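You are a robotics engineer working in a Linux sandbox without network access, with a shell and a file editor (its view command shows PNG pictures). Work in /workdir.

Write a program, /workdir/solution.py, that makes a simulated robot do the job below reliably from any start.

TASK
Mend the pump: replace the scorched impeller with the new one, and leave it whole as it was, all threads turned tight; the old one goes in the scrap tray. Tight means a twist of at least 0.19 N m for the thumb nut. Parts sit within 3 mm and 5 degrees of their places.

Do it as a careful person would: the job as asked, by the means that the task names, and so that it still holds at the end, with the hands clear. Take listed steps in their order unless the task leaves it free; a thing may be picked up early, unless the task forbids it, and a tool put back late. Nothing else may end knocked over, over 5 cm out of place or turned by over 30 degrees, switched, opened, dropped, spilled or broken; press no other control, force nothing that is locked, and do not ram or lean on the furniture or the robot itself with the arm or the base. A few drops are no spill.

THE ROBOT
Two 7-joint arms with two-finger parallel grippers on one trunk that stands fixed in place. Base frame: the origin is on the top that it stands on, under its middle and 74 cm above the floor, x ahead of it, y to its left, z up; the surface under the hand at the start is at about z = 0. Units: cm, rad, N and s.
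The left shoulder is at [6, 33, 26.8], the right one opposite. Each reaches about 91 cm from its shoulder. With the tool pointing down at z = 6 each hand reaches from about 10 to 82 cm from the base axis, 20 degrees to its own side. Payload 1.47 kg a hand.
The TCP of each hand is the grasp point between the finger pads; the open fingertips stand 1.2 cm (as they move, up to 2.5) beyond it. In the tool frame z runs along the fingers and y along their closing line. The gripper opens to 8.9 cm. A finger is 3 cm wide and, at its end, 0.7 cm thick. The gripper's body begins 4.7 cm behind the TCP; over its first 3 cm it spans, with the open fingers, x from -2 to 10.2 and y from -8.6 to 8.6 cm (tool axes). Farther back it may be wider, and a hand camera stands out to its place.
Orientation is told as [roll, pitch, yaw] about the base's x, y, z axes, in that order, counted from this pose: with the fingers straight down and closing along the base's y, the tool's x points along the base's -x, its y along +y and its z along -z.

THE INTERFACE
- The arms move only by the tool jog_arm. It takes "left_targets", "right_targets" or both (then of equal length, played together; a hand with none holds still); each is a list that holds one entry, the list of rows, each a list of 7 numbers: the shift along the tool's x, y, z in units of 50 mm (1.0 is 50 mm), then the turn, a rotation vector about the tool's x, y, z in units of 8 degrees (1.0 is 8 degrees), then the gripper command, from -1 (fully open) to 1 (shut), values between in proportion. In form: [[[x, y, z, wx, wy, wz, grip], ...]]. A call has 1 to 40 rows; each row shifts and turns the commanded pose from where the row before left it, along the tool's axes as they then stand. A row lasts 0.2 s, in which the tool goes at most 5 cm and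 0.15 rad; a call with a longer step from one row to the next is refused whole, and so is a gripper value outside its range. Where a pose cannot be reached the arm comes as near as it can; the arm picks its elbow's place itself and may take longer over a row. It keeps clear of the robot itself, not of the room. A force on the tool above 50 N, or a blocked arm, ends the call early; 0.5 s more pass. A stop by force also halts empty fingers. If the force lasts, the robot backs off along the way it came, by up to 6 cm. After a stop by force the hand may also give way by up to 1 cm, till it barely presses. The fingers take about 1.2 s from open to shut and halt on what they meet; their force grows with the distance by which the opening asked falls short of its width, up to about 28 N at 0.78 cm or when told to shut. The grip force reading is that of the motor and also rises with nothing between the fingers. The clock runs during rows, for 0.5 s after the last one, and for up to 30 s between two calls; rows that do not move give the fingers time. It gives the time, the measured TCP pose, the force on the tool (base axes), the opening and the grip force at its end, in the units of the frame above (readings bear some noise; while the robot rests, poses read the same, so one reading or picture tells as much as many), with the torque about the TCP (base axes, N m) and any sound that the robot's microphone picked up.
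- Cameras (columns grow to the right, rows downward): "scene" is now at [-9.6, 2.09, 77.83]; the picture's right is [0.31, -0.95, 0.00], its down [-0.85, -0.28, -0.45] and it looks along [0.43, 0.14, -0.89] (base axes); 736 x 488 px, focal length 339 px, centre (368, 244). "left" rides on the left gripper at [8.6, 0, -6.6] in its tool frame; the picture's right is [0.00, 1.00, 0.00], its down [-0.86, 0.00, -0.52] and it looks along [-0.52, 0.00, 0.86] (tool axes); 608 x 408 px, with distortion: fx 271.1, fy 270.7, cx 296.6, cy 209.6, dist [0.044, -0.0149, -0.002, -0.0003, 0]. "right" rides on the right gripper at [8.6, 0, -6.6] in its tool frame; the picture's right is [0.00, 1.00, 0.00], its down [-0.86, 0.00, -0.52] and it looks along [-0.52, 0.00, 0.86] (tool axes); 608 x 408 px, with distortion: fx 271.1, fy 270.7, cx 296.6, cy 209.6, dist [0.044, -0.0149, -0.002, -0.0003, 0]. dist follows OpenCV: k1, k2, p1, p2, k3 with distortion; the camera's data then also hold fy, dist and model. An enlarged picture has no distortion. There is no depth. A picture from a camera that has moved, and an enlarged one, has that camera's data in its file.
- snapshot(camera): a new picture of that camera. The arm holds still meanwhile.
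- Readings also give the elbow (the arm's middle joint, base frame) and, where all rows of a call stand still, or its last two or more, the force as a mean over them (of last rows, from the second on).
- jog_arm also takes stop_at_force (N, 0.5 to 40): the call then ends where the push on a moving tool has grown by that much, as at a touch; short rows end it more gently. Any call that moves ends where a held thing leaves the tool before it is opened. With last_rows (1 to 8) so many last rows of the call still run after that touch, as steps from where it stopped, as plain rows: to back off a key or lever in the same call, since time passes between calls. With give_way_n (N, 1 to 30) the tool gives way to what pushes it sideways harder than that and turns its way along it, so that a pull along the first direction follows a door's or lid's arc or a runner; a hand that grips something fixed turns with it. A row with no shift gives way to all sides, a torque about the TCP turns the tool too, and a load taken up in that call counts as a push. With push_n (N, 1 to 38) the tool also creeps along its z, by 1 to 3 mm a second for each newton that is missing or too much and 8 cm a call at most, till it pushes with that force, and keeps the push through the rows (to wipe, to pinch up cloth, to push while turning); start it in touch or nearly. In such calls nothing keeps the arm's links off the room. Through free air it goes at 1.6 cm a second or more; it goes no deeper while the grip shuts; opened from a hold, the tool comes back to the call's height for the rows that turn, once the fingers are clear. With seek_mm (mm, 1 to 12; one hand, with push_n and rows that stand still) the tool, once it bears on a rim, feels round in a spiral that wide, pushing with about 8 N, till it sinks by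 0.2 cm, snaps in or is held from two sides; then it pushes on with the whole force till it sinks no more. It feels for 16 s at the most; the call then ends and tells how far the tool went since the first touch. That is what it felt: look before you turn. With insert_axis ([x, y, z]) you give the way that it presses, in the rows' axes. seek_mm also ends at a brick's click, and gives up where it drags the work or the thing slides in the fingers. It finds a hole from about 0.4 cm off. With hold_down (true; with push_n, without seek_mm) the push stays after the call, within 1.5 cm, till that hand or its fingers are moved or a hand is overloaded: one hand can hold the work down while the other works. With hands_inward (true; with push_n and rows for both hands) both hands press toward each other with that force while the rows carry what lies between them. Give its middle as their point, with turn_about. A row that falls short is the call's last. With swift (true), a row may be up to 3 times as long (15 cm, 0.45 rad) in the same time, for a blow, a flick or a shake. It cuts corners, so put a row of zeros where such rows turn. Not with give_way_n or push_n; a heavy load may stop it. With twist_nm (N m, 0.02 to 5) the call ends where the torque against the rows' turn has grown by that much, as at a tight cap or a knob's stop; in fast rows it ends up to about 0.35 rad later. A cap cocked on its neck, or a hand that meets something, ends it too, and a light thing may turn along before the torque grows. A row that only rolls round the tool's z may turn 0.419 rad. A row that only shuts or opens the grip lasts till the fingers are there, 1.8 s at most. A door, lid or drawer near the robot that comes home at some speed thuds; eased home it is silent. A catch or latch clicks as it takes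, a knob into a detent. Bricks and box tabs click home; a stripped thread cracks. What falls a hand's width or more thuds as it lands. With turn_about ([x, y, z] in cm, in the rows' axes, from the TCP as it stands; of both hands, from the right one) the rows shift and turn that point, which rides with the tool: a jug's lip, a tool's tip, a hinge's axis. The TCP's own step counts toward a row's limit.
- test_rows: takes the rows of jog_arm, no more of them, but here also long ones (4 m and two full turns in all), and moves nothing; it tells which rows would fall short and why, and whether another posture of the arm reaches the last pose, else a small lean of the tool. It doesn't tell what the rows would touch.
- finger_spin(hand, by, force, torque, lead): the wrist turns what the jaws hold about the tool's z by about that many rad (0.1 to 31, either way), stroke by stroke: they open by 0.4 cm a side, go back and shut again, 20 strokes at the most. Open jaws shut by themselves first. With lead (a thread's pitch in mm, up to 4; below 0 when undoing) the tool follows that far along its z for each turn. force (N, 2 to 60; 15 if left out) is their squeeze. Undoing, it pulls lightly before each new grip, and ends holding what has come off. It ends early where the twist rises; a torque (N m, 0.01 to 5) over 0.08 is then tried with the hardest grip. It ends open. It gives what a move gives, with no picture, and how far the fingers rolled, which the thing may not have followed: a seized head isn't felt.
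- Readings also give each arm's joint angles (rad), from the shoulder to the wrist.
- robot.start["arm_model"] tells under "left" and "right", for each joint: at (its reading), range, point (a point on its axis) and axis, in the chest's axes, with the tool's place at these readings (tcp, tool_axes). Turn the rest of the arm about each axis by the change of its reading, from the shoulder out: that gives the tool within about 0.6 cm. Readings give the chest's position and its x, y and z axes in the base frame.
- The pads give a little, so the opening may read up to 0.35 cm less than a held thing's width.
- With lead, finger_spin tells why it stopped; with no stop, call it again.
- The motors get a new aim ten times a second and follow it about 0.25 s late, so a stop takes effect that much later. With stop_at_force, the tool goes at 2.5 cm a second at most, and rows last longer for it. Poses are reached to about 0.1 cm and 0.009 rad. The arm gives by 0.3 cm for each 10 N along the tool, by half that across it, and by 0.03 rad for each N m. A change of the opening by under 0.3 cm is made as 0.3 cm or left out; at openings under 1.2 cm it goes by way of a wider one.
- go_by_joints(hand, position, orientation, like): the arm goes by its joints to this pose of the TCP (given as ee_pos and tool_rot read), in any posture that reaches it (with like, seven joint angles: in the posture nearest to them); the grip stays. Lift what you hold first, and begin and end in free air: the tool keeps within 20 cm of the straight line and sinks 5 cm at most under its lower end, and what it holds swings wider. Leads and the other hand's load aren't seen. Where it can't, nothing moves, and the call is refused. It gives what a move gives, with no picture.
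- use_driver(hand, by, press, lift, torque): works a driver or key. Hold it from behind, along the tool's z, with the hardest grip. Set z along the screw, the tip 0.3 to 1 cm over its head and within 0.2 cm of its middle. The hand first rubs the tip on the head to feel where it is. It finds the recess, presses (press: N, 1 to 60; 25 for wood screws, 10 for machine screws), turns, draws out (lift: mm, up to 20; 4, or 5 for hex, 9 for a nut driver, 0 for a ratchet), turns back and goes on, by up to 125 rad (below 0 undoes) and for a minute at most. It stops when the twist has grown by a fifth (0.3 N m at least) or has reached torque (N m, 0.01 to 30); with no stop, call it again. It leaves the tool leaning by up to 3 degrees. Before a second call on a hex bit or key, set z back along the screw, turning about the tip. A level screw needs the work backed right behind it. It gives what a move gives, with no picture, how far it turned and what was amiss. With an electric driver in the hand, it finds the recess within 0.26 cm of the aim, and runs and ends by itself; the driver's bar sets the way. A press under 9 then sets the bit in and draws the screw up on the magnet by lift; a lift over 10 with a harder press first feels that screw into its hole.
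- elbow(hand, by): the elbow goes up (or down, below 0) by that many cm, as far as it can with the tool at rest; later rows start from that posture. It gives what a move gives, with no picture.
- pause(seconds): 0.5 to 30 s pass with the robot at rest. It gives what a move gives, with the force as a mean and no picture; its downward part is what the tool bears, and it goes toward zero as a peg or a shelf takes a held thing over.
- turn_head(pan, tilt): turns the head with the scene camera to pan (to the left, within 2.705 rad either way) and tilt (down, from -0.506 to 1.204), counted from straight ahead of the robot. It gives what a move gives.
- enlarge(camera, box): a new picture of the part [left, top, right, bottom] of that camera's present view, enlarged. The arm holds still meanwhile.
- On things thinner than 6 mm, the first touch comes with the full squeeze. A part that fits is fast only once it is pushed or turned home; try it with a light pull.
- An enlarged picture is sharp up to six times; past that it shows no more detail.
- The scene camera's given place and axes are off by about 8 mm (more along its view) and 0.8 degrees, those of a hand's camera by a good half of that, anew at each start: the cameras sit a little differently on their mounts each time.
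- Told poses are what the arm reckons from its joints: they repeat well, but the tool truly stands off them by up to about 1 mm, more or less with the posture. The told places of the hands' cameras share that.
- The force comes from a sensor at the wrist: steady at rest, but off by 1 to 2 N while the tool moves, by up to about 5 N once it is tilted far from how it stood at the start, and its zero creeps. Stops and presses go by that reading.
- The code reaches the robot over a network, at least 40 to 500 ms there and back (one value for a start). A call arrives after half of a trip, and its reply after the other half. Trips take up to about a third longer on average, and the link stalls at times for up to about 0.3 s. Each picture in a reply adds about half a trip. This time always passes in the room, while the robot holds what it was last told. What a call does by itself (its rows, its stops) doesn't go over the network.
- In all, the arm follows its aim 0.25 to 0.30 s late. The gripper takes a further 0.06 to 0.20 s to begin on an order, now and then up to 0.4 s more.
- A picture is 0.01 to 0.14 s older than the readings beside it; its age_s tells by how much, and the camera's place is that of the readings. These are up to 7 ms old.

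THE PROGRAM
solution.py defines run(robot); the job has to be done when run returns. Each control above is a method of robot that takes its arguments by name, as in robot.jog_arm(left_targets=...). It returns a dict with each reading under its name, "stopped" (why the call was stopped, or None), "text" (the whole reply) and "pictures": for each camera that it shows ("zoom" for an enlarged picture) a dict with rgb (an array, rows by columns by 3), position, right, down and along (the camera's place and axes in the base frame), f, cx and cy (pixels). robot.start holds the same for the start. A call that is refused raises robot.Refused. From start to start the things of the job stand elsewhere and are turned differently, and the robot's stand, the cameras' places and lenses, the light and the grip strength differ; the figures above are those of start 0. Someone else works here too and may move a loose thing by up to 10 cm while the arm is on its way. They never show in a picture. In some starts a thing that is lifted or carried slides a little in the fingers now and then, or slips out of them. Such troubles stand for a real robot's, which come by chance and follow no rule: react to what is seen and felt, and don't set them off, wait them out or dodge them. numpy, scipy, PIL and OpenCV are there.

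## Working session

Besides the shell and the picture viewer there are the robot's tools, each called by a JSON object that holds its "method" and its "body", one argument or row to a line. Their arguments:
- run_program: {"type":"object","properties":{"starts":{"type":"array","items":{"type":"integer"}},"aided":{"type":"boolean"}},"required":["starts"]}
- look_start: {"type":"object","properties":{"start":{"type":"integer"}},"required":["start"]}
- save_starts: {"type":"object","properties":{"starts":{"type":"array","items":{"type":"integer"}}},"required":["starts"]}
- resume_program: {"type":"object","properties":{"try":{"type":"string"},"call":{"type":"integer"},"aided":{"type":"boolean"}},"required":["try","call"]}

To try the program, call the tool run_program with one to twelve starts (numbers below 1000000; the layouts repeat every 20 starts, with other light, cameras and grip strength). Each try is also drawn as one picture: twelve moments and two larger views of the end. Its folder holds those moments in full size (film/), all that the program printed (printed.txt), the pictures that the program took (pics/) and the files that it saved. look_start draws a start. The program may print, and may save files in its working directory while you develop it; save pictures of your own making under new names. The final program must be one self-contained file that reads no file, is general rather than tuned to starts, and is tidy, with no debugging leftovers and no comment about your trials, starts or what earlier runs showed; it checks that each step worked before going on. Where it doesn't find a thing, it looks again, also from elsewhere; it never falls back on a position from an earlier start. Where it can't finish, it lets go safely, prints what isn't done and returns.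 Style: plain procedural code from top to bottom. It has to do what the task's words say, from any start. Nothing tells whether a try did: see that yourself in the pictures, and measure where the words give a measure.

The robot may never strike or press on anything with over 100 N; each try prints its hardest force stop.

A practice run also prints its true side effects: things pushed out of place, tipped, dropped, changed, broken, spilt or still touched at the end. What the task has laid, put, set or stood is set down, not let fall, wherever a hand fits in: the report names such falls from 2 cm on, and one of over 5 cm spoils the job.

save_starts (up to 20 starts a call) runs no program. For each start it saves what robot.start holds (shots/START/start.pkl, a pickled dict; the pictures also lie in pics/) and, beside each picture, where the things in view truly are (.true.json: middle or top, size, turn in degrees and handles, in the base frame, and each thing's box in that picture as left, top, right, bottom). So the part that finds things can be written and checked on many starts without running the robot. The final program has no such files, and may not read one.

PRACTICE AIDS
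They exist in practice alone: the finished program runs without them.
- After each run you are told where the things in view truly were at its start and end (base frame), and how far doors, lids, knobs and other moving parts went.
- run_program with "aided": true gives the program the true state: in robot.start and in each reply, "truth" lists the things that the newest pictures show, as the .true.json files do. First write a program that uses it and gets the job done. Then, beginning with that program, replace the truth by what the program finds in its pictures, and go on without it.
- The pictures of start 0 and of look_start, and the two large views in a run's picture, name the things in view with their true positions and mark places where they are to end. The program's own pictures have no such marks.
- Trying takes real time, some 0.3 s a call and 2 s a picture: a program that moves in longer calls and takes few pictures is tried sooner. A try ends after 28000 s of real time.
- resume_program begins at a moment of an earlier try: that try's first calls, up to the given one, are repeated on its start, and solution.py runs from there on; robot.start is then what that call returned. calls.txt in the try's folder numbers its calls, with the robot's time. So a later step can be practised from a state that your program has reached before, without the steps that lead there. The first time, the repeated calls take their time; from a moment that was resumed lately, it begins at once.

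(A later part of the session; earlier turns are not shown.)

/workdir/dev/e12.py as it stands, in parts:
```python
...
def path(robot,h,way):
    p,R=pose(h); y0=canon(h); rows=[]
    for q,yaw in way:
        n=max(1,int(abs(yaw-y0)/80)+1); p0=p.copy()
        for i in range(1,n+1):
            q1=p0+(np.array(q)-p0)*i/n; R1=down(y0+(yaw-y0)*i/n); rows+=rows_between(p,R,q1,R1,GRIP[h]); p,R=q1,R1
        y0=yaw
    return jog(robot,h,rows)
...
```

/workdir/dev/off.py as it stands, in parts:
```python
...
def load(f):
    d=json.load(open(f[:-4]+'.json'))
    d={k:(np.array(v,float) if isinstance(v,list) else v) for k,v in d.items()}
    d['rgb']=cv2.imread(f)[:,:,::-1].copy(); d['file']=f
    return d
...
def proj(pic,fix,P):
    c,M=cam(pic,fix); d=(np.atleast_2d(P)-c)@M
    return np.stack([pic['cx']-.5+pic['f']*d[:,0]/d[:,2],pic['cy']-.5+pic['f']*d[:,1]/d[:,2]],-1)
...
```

```bash
cd /workdir; cat dev/off.py; echo ------; cat /tmp/f4.py; echo -----; cat dev/mont.py; ls runs/015_start20 runs/015_start20/pics
```

```text
import json,glob,cv2,numpy as np
from scipy.spatial.transform import Rotation as Rot
from scipy.optimize import least_squares
from scipy.ndimage import map_coordinates as mc
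def load(f):
    d=json.load(open(f[:-4]+'.json'))
    d={k:(np.array(v,float) if isinstance(v,list) else v) for k,v in d.items()}
    d['rgb']=cv2.imread(f)[:,:,::-1].copy(); d['file']=f
    return d
def cam(pic,fix):
    M=np.stack([pic['right'],pic['down'],pic['along']],1)
    return pic['position']+M@fix[:3], M@Rot.from_rotvec(fix[3:6]).as_matrix()
def proj(pic,fix,P):
    c,M=cam(pic,fix); d=(np.atleast_2d(P)-c)@M
    return np.stack([pic['cx']-.5+pic['f']*d[:,0]/d[:,2],pic['cy']-.5+pic['f']*d[:,1]/d[:,2]],-1)
def back(pic,fix,uv,z):
    c,M=cam(pic,fix); uv=np.atleast_2d(uv)
    d=np.stack([(uv[:,0]+.5-pic['cx'])/pic['f'],(uv[:,1]+.5-pic['cy'])/pic['f'],np.ones(len(uv))],-1)@M.T
    return c+d*((z-c[2])/d[:,2])[:,None]
def circ(c,r,n=72):
    a=np.linspace(0,2*np.pi,n,endpoint=False)
    return np.stack([c[0]+r*np.cos(a),c[1]+r*np.sin(a),np.full(n,float(c[2]))],-1)
def dots(im,uv,col=(255,0,0),s=1):
    for u,v in uv:
        if abs(u)<5000 and abs(v)<5000: cv2.circle(im,(int(round((u+0.5)*s*16-8)),int(round((v+0.5)*s*16-8))),10,col,-1,cv2.LINE_AA,4)
def normals(uv):
    t=np.roll(uv,-1,0)-np.roll(uv,1,0); t/=np.linalg.norm(t,axis=1)[:,None]
    return np.stack([t[:,1],-t[:,0]],1)
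def smooth(pic):
    if 'sm' not in pic: pic['sm']=cv2.GaussianBlur(np.sqrt(pic['rgb'].astype(np.float32)),(0,0),0.8)
    return pic['sm']
def search(pic,uv,n,w):
    s=np.arange(-w-.5,w+.51,.25); P=(uv[:,None]+n[:,None]*s[None,:,None]).astype(np.float32)
    pr=cv2.remap(smooth(pic),P[...,0],P[...,1],cv2.INTER_LINEAR,borderMode=cv2.BORDER_REPLICATE)
    g=np.linalg.norm(pr[:,4:]-pr[:,:-4],axis=2); s=s[2:-2]
    i=g.argmax(1); m=g.max(1); wt=np.clip(g-0.7*m[:,None],0,None)*(abs(s[None]-s[i][:,None])<1.6)
    d=(wt*s).sum(1)/(wt.sum(1)+1e-9)
    return uv+n*d[:,None],m*(i>0)*(i<len(s)-1)
def pic(run,n): return load(glob.glob(f'/workdir/runs/{run:03d}_*/pics/{n:03d}_zoom.png')[0])
def grads(pic):
    if 'gx' not in pic:
        s=smooth(pic); pic['gx']=cv2.Sobel(s,cv2.CV_32F,1,0)/8; pic['gy']=cv2.Sobel(s,cv2.CV_32F,0,1)/8
    return pic['gx'],pic['gy']
def score(pic,uv,n):
    gx,gy=grads(pic); P=uv.astype(np.float32)[None]
    a=cv2.remap(gx,P[...,0],P[...,1],cv2.INTER_LINEAR)[0]; b=cv2.remap(gy,P[...,0],P[...,1],cv2.INTER_LINEAR)[0]
    gn=np.linalg.norm(a*n[:,:1]+b*n[:,1:],axis=1); gt=np.linalg.norm(-a*n[:,1:]+b*n[:,:1],axis=1)
    return np.clip(gn-gt,0,None)/(gn+gt+0.15)
def hough(views,fix,rs,zs):
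    H=np.zeros((len(zs),len(rs)))
    for p,C in views:
        for i,z in enumerate(zs):
            uv=[proj(p,fix,circ([C[0],C[1],z+(C[2] if len(C)>2 else 0)],r,90)) for r in rs]
            s=score(p,np.concatenate(uv),np.concatenate([normals(u) for u in uv])).reshape(len(rs),-1)
            H[i]+=s.mean(1)/len(views)
    from scipy.ndimage import maximum_filter as mf
    pk=np.argwhere(H==mf(H,5)); pk=sorted(pk,key=lambda k:-H[tuple(k)])[:14]
    print('; '.join(f'r{rs[j]:.2f} z{zs[i]:.2f} {H[i,j]:.2f}' for i,j in pk))
    return H
------
import sys; sys.path.insert(0,'/workdir/dev')
from off import *
A=[pic(3,n) for n in (5,8,10,12,15)]+[pic(8,n) for n in (127,129,131,135)]+[pic(10,272)]
B=[pic(8,n) for n in (146,148,150)]+[pic(9,n) for n in (168,191,193,196,173,158,181)]+[pic(10,225),pic(10,249)]
P0=dict(tx=.27,ty=.7,tz=-.1,ax=.022,ay=0,az=0,cx=28.535,cy=7.9,yaw=0,bore=1.14,lip=1.4,sh_r=3.24,sh_z=10.96,ed_r=3.56,ed_z=10.56,o1=3.04,o2=3.3,oz=8.95,well=1.9,shaft_z=12.0,shaft_r=.2,stud_z=10.9,stud_r=.17,ear_r=.9,a2=115,a3=235,ear_z=9.0,knob_r=1.2)
P0['tx'],P0['ty'],P0['tz'],P0['ax'],P0['ay'],P0['az']=np.load('/tmp/fix.npy')[:6]
K=list(P0); x=np.array([P0[k] for k in K],float)
def items(x):
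    d=dict(zip(K,x)); C=x[6:8]; o=[]
    st=[C+5.2*np.array([np.cos(np.radians(a+d['yaw'])),np.sin(np.radians(a+d['yaw']))]) for a in (0,d['a2'],d['a3'])]
    for p in A:
        o+=[(p,circ([*C,13.7],d['bore'])),(p,circ([*C,13.7],d['lip'])),(p,circ([*C,d['sh_z']],d['sh_r'])),(p,circ([*C,d['ed_z']],d['ed_r']))]
    for p in A[:5]: o+=[(p,circ([*c,12.9],d['knob_r'],60)) for c in st]
    for p in B: o+=[(p,circ([*C,d['oz']],d['o1'])),(p,circ([*C,d['oz']],d['o2'])),(p,circ([*C,d['shaft_z']],d['shaft_r'],16))]
    for p in B[4:7]: o+=[(p,circ([*C,9.0],d['well']))]
    for p in B+A[5:]: o+=[(p,circ([*c,d['stud_z']],d['stud_r'],16)) for c in st]
    for p in B: o+=[(p,circ([*c,d['ear_z']],d['ear_r'],30)) for c in st]
    return o
for w in (6,6,5,4,3,3,2,2):
    obs=[]
    for p,P in items(x):
        uv=proj(p,x,P); n=normals(uv); q,m=search(p,uv,n,w); obs.append((q,n,(m>0.3)&(uv[:,0]>2)&(uv[:,0]<605)&(uv[:,1]>2)&(uv[:,1]<405)))
    def res(x):
        return np.concatenate([(((proj(p,x,P)-q)*n).sum(1))[k] for (p,P),(q,n,k) in zip(items(x),obs)]+[x[:3]/0.3,x[3:6]/0.006]+[x[8:9]*0.5]*400)
    r=least_squares(res,x,loss='cauchy',f_scale=0.25*w,max_nfev=12,x_scale='jac'); x=r.x
print({k:round(float(v),4) for k,v in zip(K,x)},np.median(abs(r.fun)))
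np.save('/tmp/fix2.npy',x)
ims=[]
for p in (A[0],A[7],B[4],B[7]):
    im=cv2.resize(p['rgb'],None,fx=1.25,fy=1.25,interpolation=cv2.INTER_CUBIC)
    for q,P in items(x):
        if q is p: dots(im,proj(p,x,P),(0,255,0),1.25)
    ims.append(im)
cv2.imwrite('/tmp/a.png',np.vstack([np.hstack(ims[:2]),np.hstack(ims[2:])])[:,:,::-1])
-----
import sys,cv2,numpy as np,glob
out=sys.argv[1]; cols=int(sys.argv[2]); sc=float(sys.argv[3])
fs=[f for a in sys.argv[4:] for f in sorted(glob.glob(a))]
ims=[]
for f in fs:
    im=cv2.imread(f); im=cv2.resize(im,(int(608*sc),int(408*sc)),interpolation=cv2.INTER_AREA)
    cv2.putText(im,f.split('/')[-1][:-4],(3,14),0,0.45,(0,255,255),1); ims.append(im)
while len(ims)%cols: ims.append(np.zeros_like(ims[0]))
cv2.imwrite(out,np.vstack([np.hstack(ims[i:i+cols]) for i in range(0,len(ims),cols)]))
runs/015_start20:
calls.txt
film
film.png
pics
printed.txt
solution.py

runs/015_start20/pics:
000_left.json
000_left.png
000_right.json
000_right.png
000_scene.json
000_scene.png
003_scene.json
003_scene.png
004_zoom.json
004_zoom.png
006_right.json
006_right.png
008_zoom.json
008_zoom.png
011_zoom.json
011_zoom.png
013_zoom.json
013_zoom.png
015_zoom.json
015_zoom.png
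018_zoom.json
018_zoom.png
020_zoom.json
020_zoom.png
023_scene.json
023_scene.png
025_scene.json
025_scene.png
```

```bash
cd /workdir; python dev/mont.py /tmp/a.png 3 0.9 'runs/015_start*/pics/003_scene.png'; python dev/mont.py /tmp/b.png 3 0.9 'runs/015_start20/pics/0[0-2][1-9]*.png' 'runs/015_start20/pics/020*.png'; ls runs/015_start27/pics runs/015_start34/pics
```

```text
runs/015_start27/pics:
000_left.json
000_left.png
000_right.json
000_right.png
000_scene.json
000_scene.png
004_scene.json
004_scene.png
005_zoom.json
005_zoom.png
007_right.json
007_right.png
009_zoom.json
009_zoom.png
012_zoom.json
012_zoom.png
014_zoom.json
014_zoom.png
016_zoom.json
016_zoom.png
019_zoom.json
019_zoom.png
021_zoom.json
021_zoom.png
024_scene.json
024_scene.png
026_scene.json
026_scene.png

runs/015_start34/pics:
000_left.json
000_left.png
000_right.json
000_right.png
000_scene.json
000_scene.png
004_scene.json
004_scene.png
005_zoom.json
005_zoom.png
007_right.json
007_right.png
009_zoom.json
009_zoom.png
012_zoom.json
012_zoom.png
014_zoom.json
014_zoom.png
017_zoom.json
017_zoom.png
019_zoom.json
019_zoom.png
022_zoom.json
022_zoom.png
024_scene.json
024_scene.png
026_scene.json
026_scene.png
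```

View /tmp/a.png

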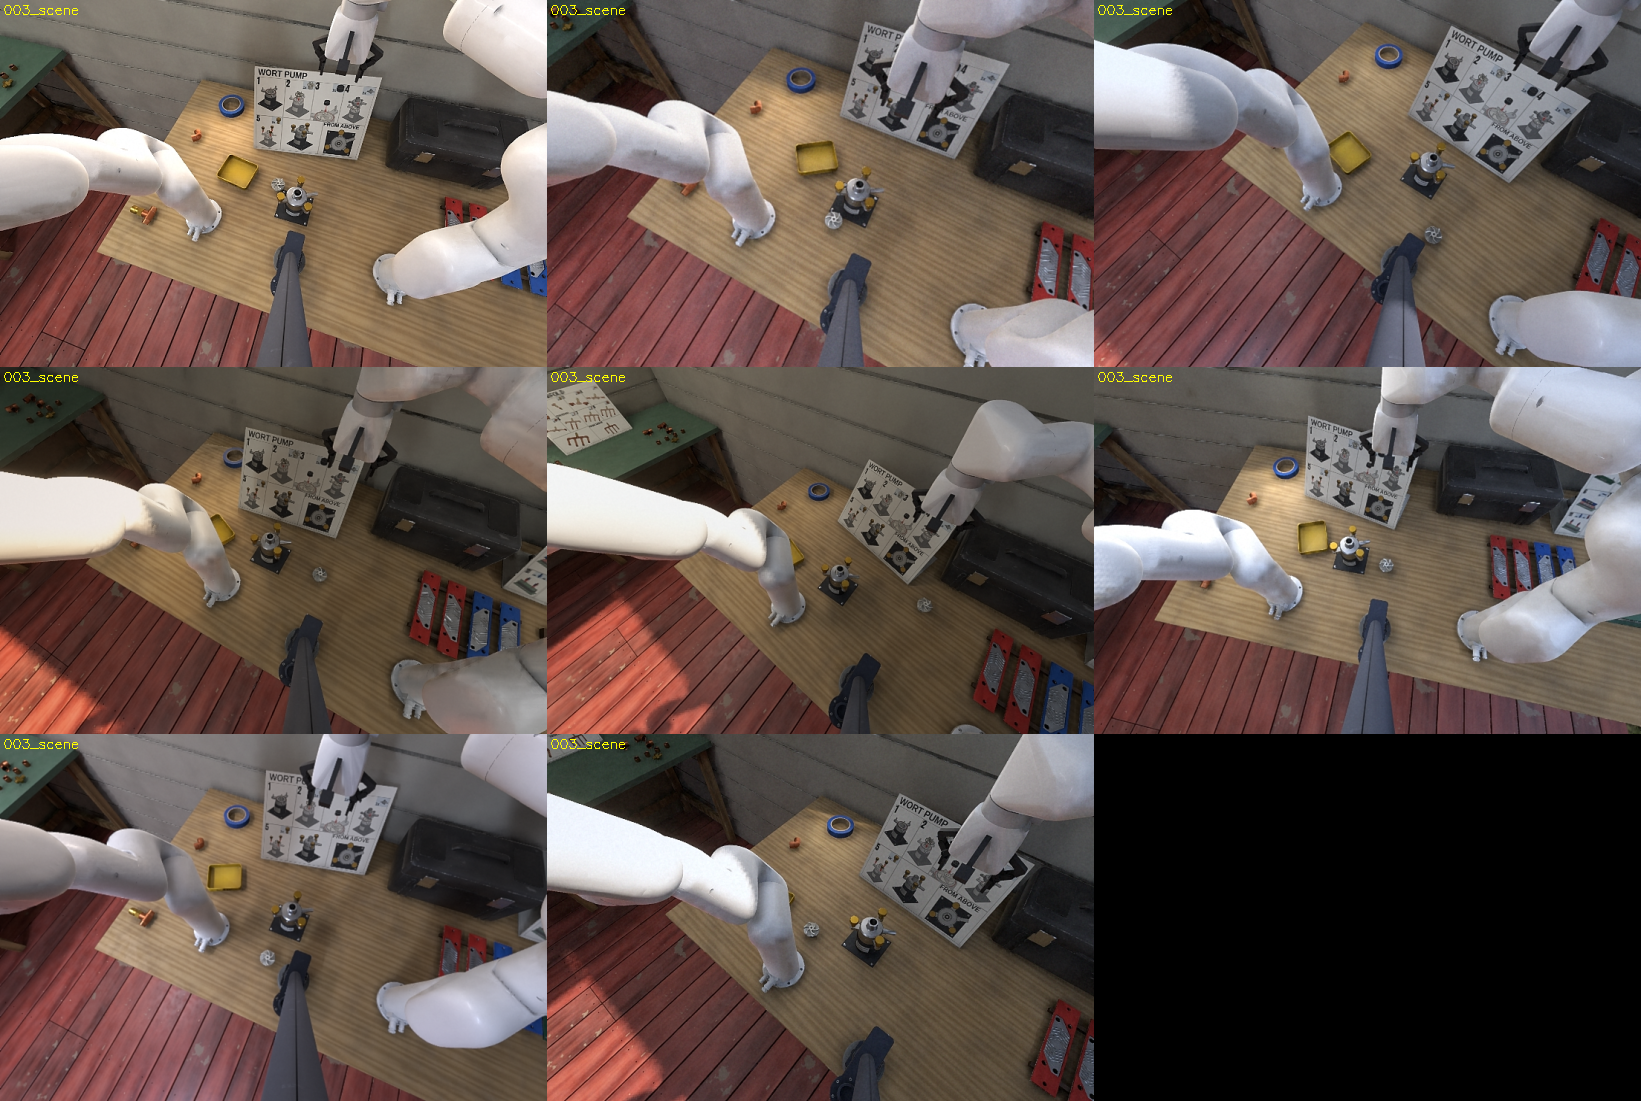

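View /tmp/b.png

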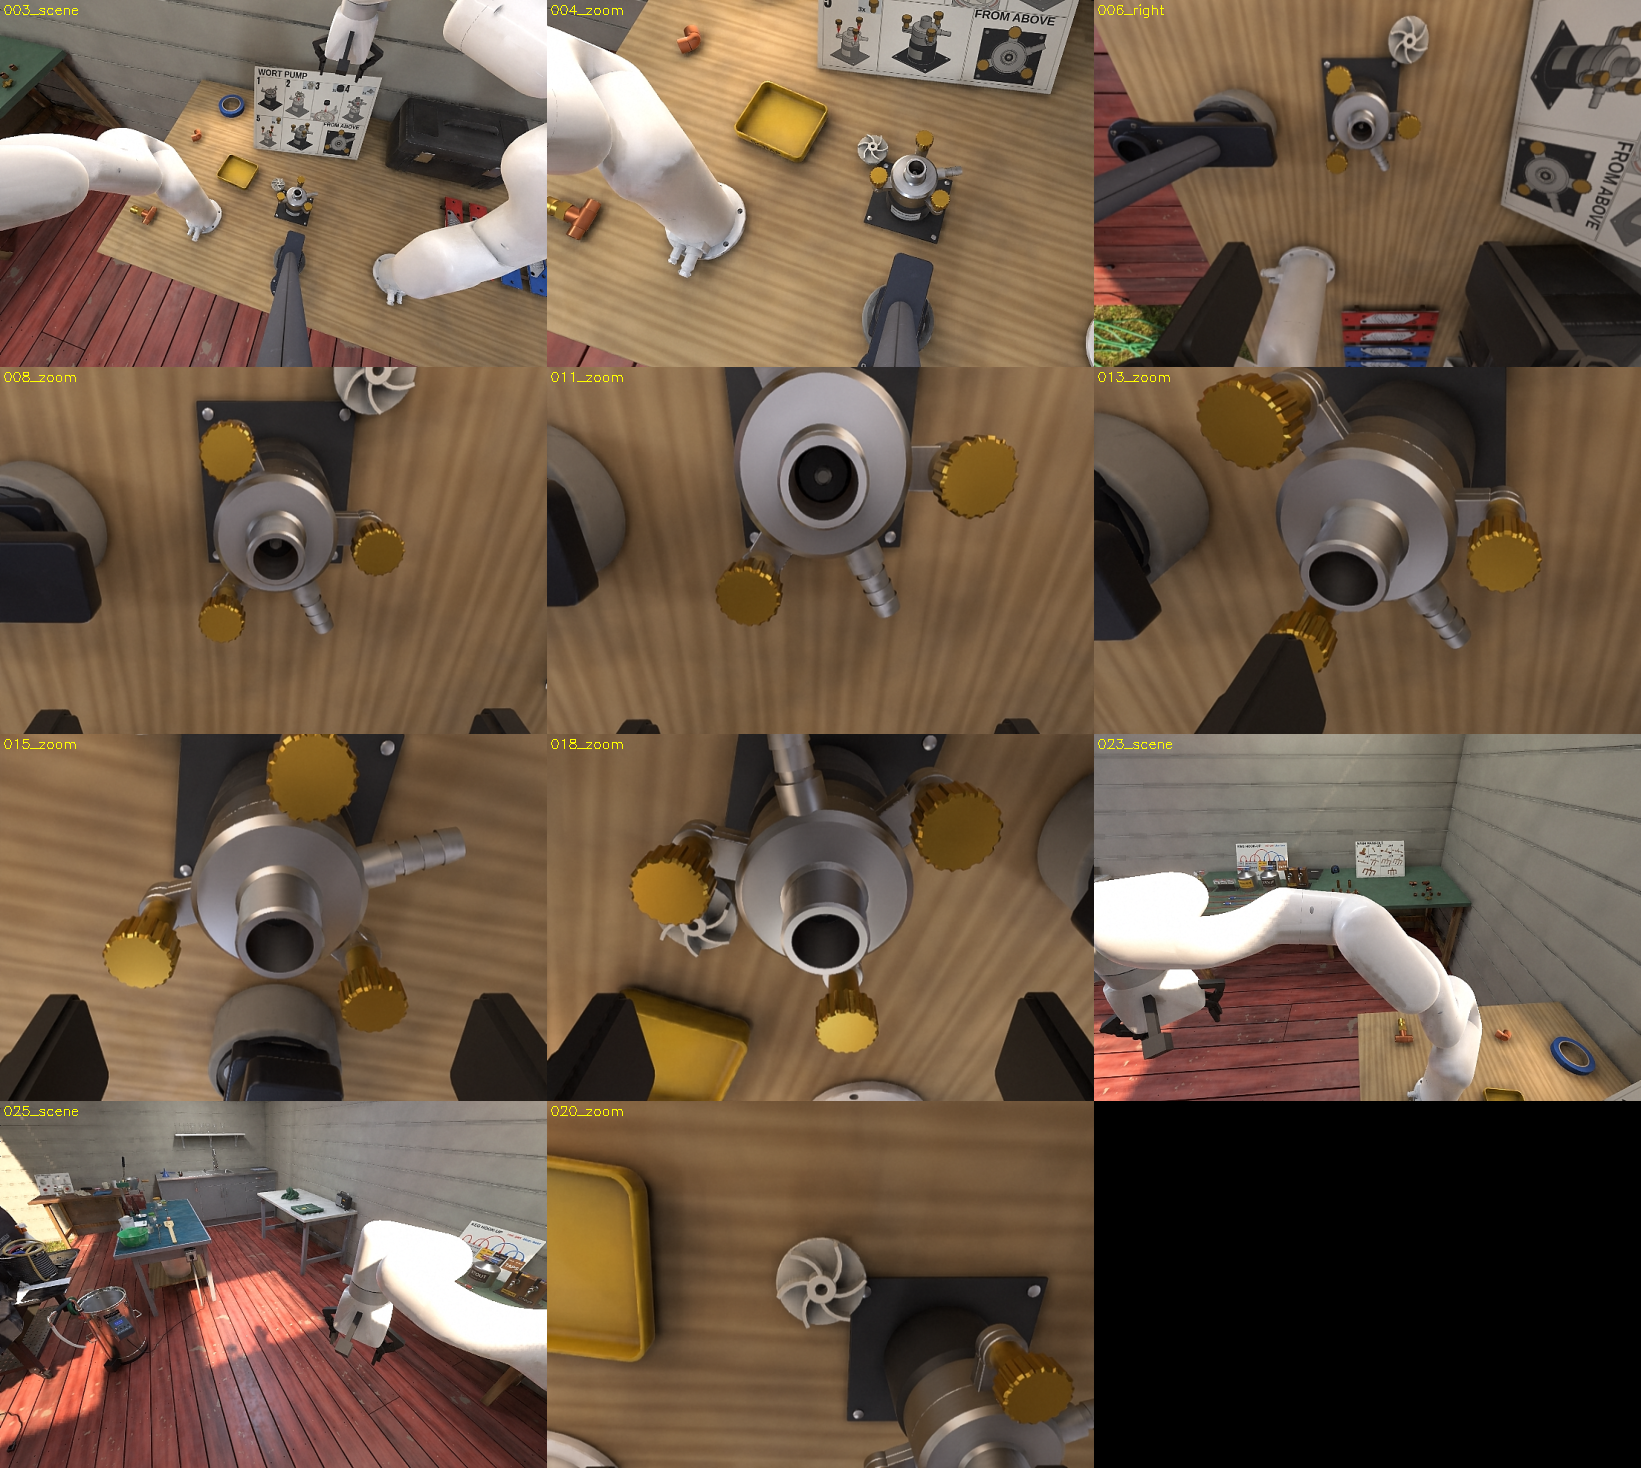

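```bash
cd /workdir; python dev/mont.py /tmp/a.png 3 0.9 runs/015_start27/pics/000_scene.png runs/015_start27/pics/004_scene.png runs/015_start27/pics/024_scene.png runs/015_start34/pics/000_scene.png runs/015_start34/pics/004_scene.png runs/015_start34/pics/024_scene.png; for s in 20 21 23 24 25 27 28 33 34 38; do grep -A1 '^left t' runs/015_start$s/printed.txt | cut -c1-200; done
python - <<'E'
import pickle,json,glob,numpy as np
for s in range(20):
    d=pickle.load(open(f'/workdir/shots/{s}/start.pkl','rb'))
    T={}
    for f in glob.glob(f'/workdir/shots/{s}/**/*.true.json',recursive=True):
        j=json.load(open(f))
        for t in (j if isinstance(j,list) else j.get('things',j.get('truth',[]))): T[t['name']]=t
    g=lambda n:[round(v,1) for v in T[n]['centre'][:2]] if n in T and 'centre' in T[n] else None
    print(s,'L',d['left_ee_pos'],d['left_tool_rot'][2],'j',d['left_joint angles'][0],d['left_joint angles'][6],'R',d['right_ee_pos'],d['right_joint angles'][6],'cov',g('pump cover'),'imp',g('new impeller'),'tray',g('scrap tray'),T.get('scrap tray',{}).get('yaw'))
print(T.keys()); print(d['arm_model']['left']); print(d.keys())
E
```

```text
0 L [46.38, 44.41, 32.91] -0.002 j -0.377 2.847 R [38.97, 4.07, 34.8] -2.292 cov [19.6, 2.6] imp [24.5, 10.9] tray [25.6, 27.4] -99.0
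1 L [36.13, 38.11, 32.74] 0.002 j -0.688 2.733 R [38.86, 4.84, 33.57] -2.281 cov [24.6, 7.6] imp [15.2, 11.1] tray [32.5, 25.7] 125.0
2 L [38.34, 39.64, 40.02] -0.003 j -0.792 2.716 R [39.18, 0.98, 40.26] -2.34 cov [29.6, 7.5] imp [18.8, -7.3] tray [29.0, 26.5] -86.0
3 L [41.19, 41.78, 34.43] 0.0 j -0.712 2.749 R [39.18, 0.77, 40.04] -2.344 cov [29.6, 7.5] imp [12.8, -3.8] tray [20.8, 33.6] -105.0
4 L [18.71, 70.98, 38.01] -0.002 j -1.623 1.817 R [39.08, 1.58, 39.97] -2.334 cov [24.6, 22.5] imp [23.8, 3.8] tray [22.1, 46.8] -115.0
5 L [31.7, 42.18, 36.64] 0.002 j -0.918 2.503 R [31.66, 4.92, 41.31] -2.166 cov [24.6, 22.5] imp [35.5, -6.3] tray [21.6, 48.6] -108.0
6 L [40.76, 21.8, 32.86] 0.0 j 1.33 -2.445 R [38.53, -6.91, 33.19] -2.464 cov [24.6, 2.5] imp [16.3, -11.7] tray [19.0, 17.6] -8.0
7 L [30.41, 24.71, 39.06] 0.0 j 1.122 -2.377 R [49.22, -2.03, 35.43] -2.471 cov [19.6, 2.6] imp [21.8, -9.5] tray [31.3, 30.8] -83.0
8 L [35.53, 38.01, 37.38] 0.0 j -0.922 2.618 R [38.52, 7.16, 36.26] -2.243 cov [24.6, 12.5] imp [22.1, -0.4] tray [28.7, 29.5] -159.0
9 L [34.92, 36.83, 33.39] -0.002 j -0.81 2.665 R [46.25, -1.3, 36.32] -2.454 cov [29.6, 7.5] imp [36.7, -4.7] tray [33.3, 43.9] -96.0
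10 L [32.05, 33.39, 40.63] -0.002 j 1.248 -2.426 R [38.6, 6.56, 35.94] -2.217 cov [24.6, 12.5] imp [21.2, 1.6] tray [25.1, 47.3] -125.0
11 L [39.6, 44.4, 35.87] 0.0 j -1.906 2.04 R [46.26, 1.13, 32.79] -2.414 cov [19.6, 7.6] imp [33.7, 2.8] tray [29.7, 38.4] -88.0
12 L [35.28, 53.46, 34.74] -0.002 j -0.932 2.426 R [46.29, 0.57, 33.12] -2.428 cov [29.6, 17.5] imp [38.8, 0.7] tray [20.5, 49.8] -117.0
13 L [34.12, 40.28, 38.11] -0.002 j -0.853 2.602 R [38.94, 4.32, 35.31] -2.29 cov [19.6, 7.6] imp [3.3, 10.2] tray [26.2, 37.8] -65.0
14 L [34.97, 17.57, 37.44] -0.002 j 0.89 -2.499 R [48.11, -9.42, 32.38] -2.628 cov [29.6, 2.5] imp [31.9, -9.5] tray [37.7, 17.9] 132.0
15 L [36.38, 53.57, 32.96] 0.002 j -0.855 2.47 R [38.57, 6.82, 31.82] -2.25 cov [29.6, 12.6] imp [18.6, 1.8] tray [23.4, 42.6] -76.0
16 L [43.75, 41.48, 34.19] 0.0 j -0.642 2.813 R [39.12, 0.28, 39.19] -2.353 cov [29.6, 7.5] imp [21.8, -5.7] tray [26.5, 43.9] -96.0
17 L [38.12, 49.27, 40.95] 0.0 j -0.784 2.583 R [46.25, 0.7, 34.86] -2.414 cov [24.6, 12.5] imp [34.4, 1.0] tray [24.1, 48.3] -121.0
18 L [35.22, 36.42, 38.65] 0.002 j -0.881 2.663 R [38.59, 6.72, 36.76] -2.131 cov [29.6, 17.5] imp [20.4, 34.0] tray [20.6, 52.5] -78.0
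19 L [41.46, 50.84, 33.15] 0.0 j -0.499 2.669 R [38.55, 7.0, 32.58] -2.244 cov [29.6, 17.6] imp [34.2, -6.7] tray [27.8, 47.6] -103.0
dict_keys(['new impeller', 'thrust bush', 'pump cover', 'thumb nut', 'pump leaflet', 'copper elbow', 'scrap tray', 'masking tape'])
{'at': [-0.49934, -0.27733, 0.0288, 2.02999, 0.00785, 1.38963, 2.66808], 'range': [[-3.05433, 3.05433], [-2.02458, 2.05949], [-3.05433, 3.05433], [-0.05236, 3.15905], [-3.05433, 3.05433], [-1.65806, 3.10669], [-3.05433, 3.05433]], 'point': [[6.0, 33.0, 0.0], [6.0, 33.0, 0.0], [-1.04, 29.16, 28.18], [3.46, 31.44, 29.62], [34.72, 47.38, 31.05], [34.72, 47.38, 31.05], [41.48, 50.84, 21.34]], 'axis': [[0.0, 0.0, -1.0], [-0.4789, 0.8779, 0.0], [0.2404, 0.1311, -0.9618], [-0.4544, 0.8908, 0.0079], [-0.8754, -0.4482, 0.1809], [-0.4557, 0.8901, 0.0002], [0.0008, 0.0002, 1.0]], 'slides': [False, False, False, False, False, False, False], 'tcp': [41.46, 50.83, 6.36], 'tool_axes': [[-1.0, 0.0003, 0.0008], [0.0003, 1.0, -0.0002], [-0.0008, -0.0002, -1.0]]}
dict_keys(['stopped', 'text', 'time', 'left_ee_pos', 'left_tool_rot', 'left_wrist_force', 'left_torque', 'left_width', 'left_finger_force', 'left_joint angles', 'left_elbow', 'right_ee_pos', 'right_tool_rot', 'right_wrist_force', 'right_torque', 'right_width', 'right_finger_force', 'right_joint angles', 'right_elbow', 'chest position', 'chest axes', 'head pan, tilt', 'pictures', 'arm_model'])
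```

View /tmp/a.png

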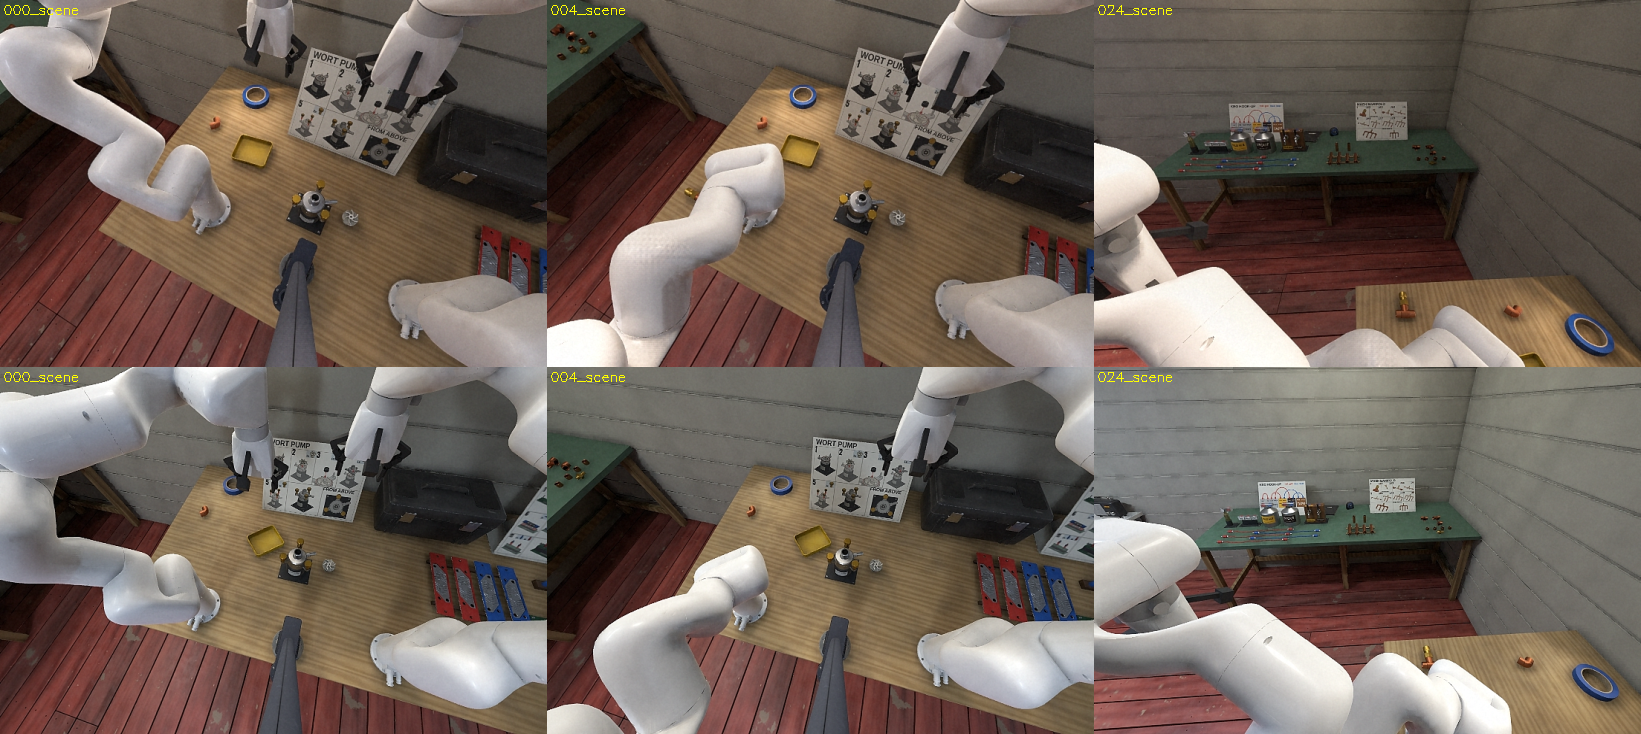

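```bash
cd /workdir; cat > /tmp/w1.py <<'E'
import sys; sys.path.insert(0,'/workdir/dev')
from off import *
Z=np.zeros(6)
xs=np.arange(-5,55,0.25); ys=np.arange(-35,65,0.25)
G=np.stack([*np.meshgrid(xs[::-1],ys[::-1],indexing='ij'),np.zeros((len(xs),len(ys)))],-1)
def flat(p):
    uv=proj(p,Z,G.reshape(-1,3)).reshape(len(xs),len(ys),2).astype(np.float32)
    return cv2.remap(cv2.GaussianBlur(p['rgb'],(0,0),0.7),uv[...,0],uv[...,1],cv2.INTER_LINEAR)
out=[]
for s in range(20):
    p=load(glob.glob(f'/workdir/shots/{s}/**/*scene.png',recursive=True)[0])
    im=flat(p); L=np.log(im.astype(np.float32)+4)
    a=L[...,0]-L[...,1]; b=L[...,1]-L[...,2]; v=L[...,1]
    core=(G[...,0]>10)&(G[...,0]<38)&(abs(G[...,1])<22)
    a0,b0,v0=[np.median(c[core]) for c in (a,b,v)]
    da,db,dv=a-a0,b-b0,v-v0
    print(s,np.round([a0,b0,v0],2),np.round([np.percentile(abs(c[core]),60) for c in (da,db,dv)],3))
    wood=(abs(da)<0.09)&(db>-0.17)&(db<0.22)&(dv>-1.1)
    yel=db>0.35
    o=im.copy(); o[wood]=o[wood]*0.5+np.array([0,110,0]); o[yel]=[255,0,255]
    out.append(o)
cv2.imwrite('/tmp/a.png',np.vstack([np.hstack(out[i:i+4]) for i in range(0,20,4)])[:,:,::-1])
E
python /tmp/w1.py
```

```text
0 [0.17 0.22 4.6 ] [0.019 0.034 0.15 ]
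1 [0.17 0.28 4.62] [0.014 0.027 0.121]
2 [0.23 0.32 4.53] [0.016 0.027 0.138]
3 [0.23 0.32 4.47] [0.015 0.026 0.129]
4 [0.22 0.32 4.51] [0.015 0.024 0.104]
5 [0.16 0.25 4.55] [0.012 0.019 0.081]
6 [0.21 0.32 4.81] [0.018 0.039 0.151]
7 [0.12 0.23 4.6 ] [0.014 0.029 0.152]
8 [0.24 0.33 4.26] [0.017 0.027 0.107]
9 [0.2  0.35 4.62] [0.016 0.027 0.147]
10 [0.15 0.23 4.8 ] [0.018 0.029 0.122]
11 [0.17 0.24 4.51] [0.02  0.039 0.143]
12 [0.14 0.25 4.51] [0.012 0.019 0.08 ]
13 [0.19 0.29 4.25] [0.018 0.028 0.121]
14 [0.2  0.3  4.29] [0.016 0.026 0.116]
15 [0.19 0.3  4.63] [0.016 0.024 0.124]
16 [0.19 0.28 4.51] [0.016 0.026 0.129]
17 [0.22 0.33 4.34] [0.017 0.027 0.122]
18 [0.21 0.34 4.38] [0.016 0.029 0.118]
19 [0.06 0.21 4.62] [0.011 0.019 0.104]
```

View /tmp/a.png

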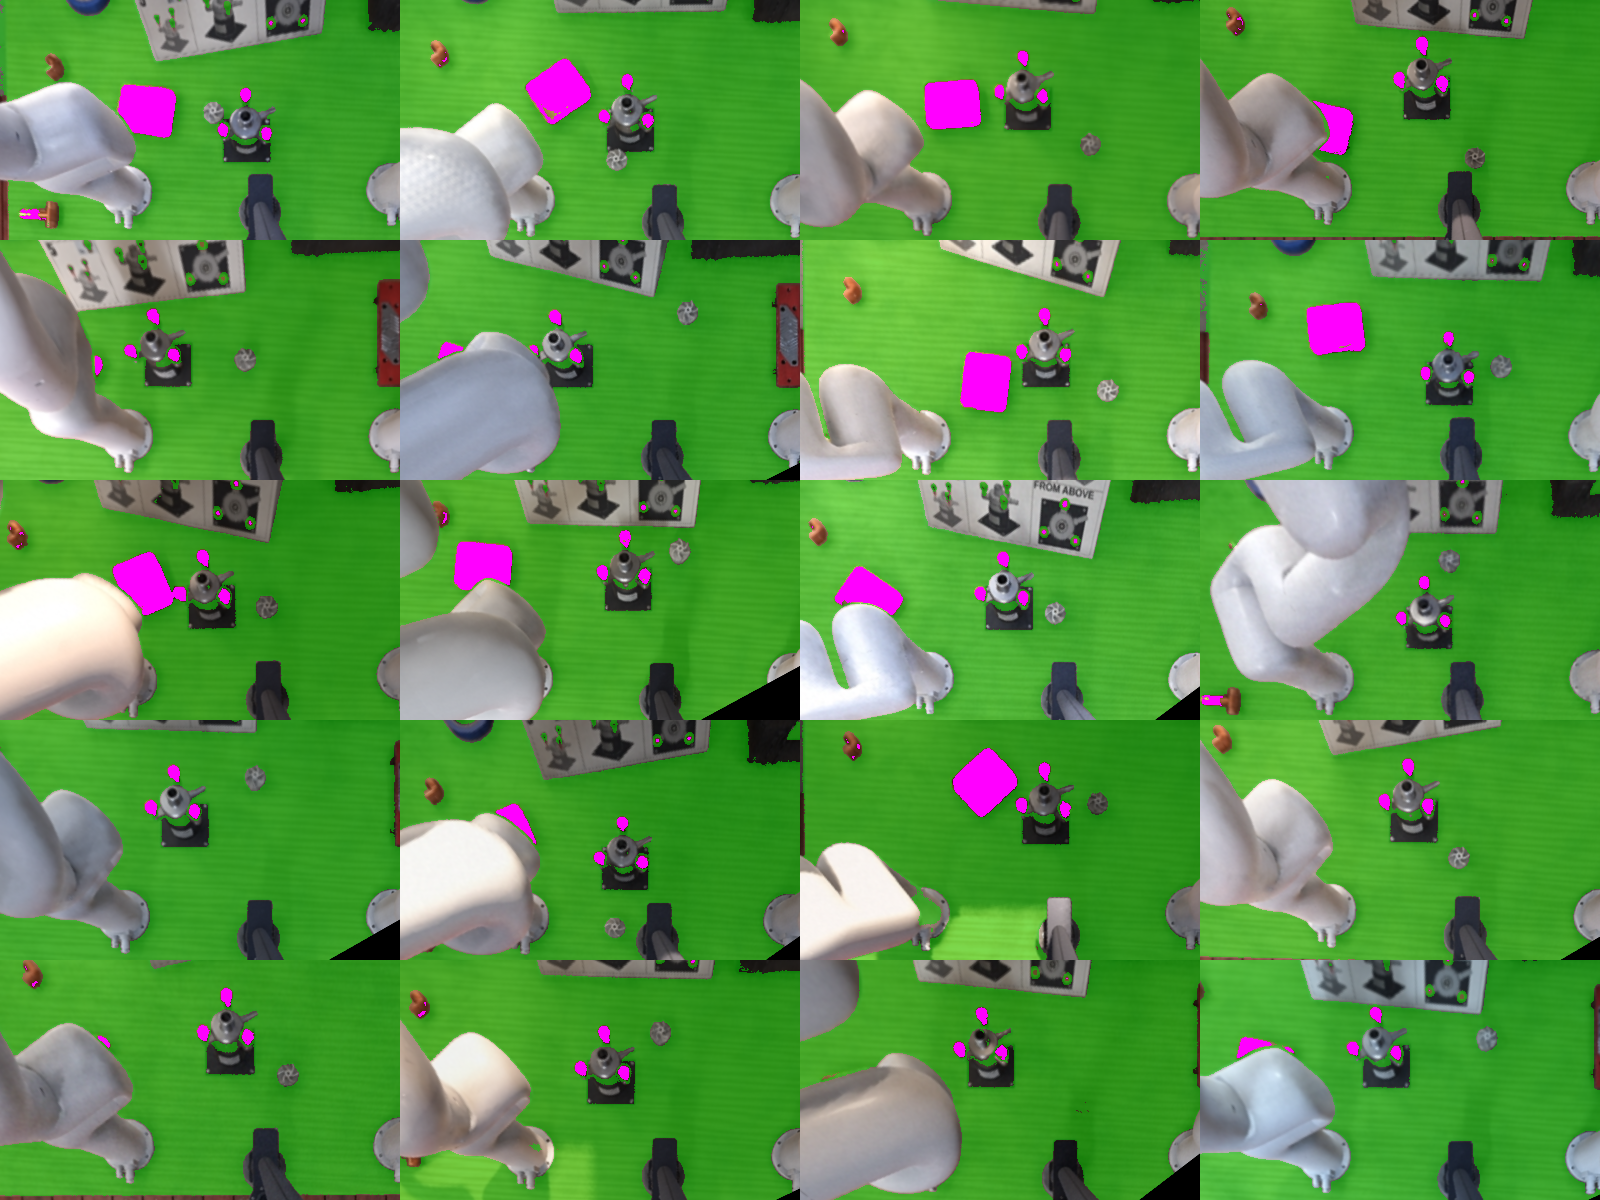

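```bash
cd /workdir; ls runs/00[89]_start2/pics/*zoom.png runs/01[01]_start2/pics/*zoom.png runs/007_start2/pics/*zoom.png | sed 's/runs.//; s/_start2.pics//; s/_zoom.png//' | tr '\n' ' '; python dev/mont.py /tmp/a.png 6 0.45 'runs/008_start2/pics/*zoom.png' 'runs/009_start2/pics/*zoom.png' 'runs/010_start2/pics/*zoom.png'
```

```text
007/034 007/042 008/127 008/129 008/131 008/135 008/138 008/144 008/146 008/148 008/150 009/152 009/158 009/165 009/168 009/173 009/181 009/188 009/191 009/193 009/196 009/199 009/201 010/202 010/204 010/208 010/225 010/228 010/234 010/249 010/252 010/258 010/272 010/275 010/280 
```

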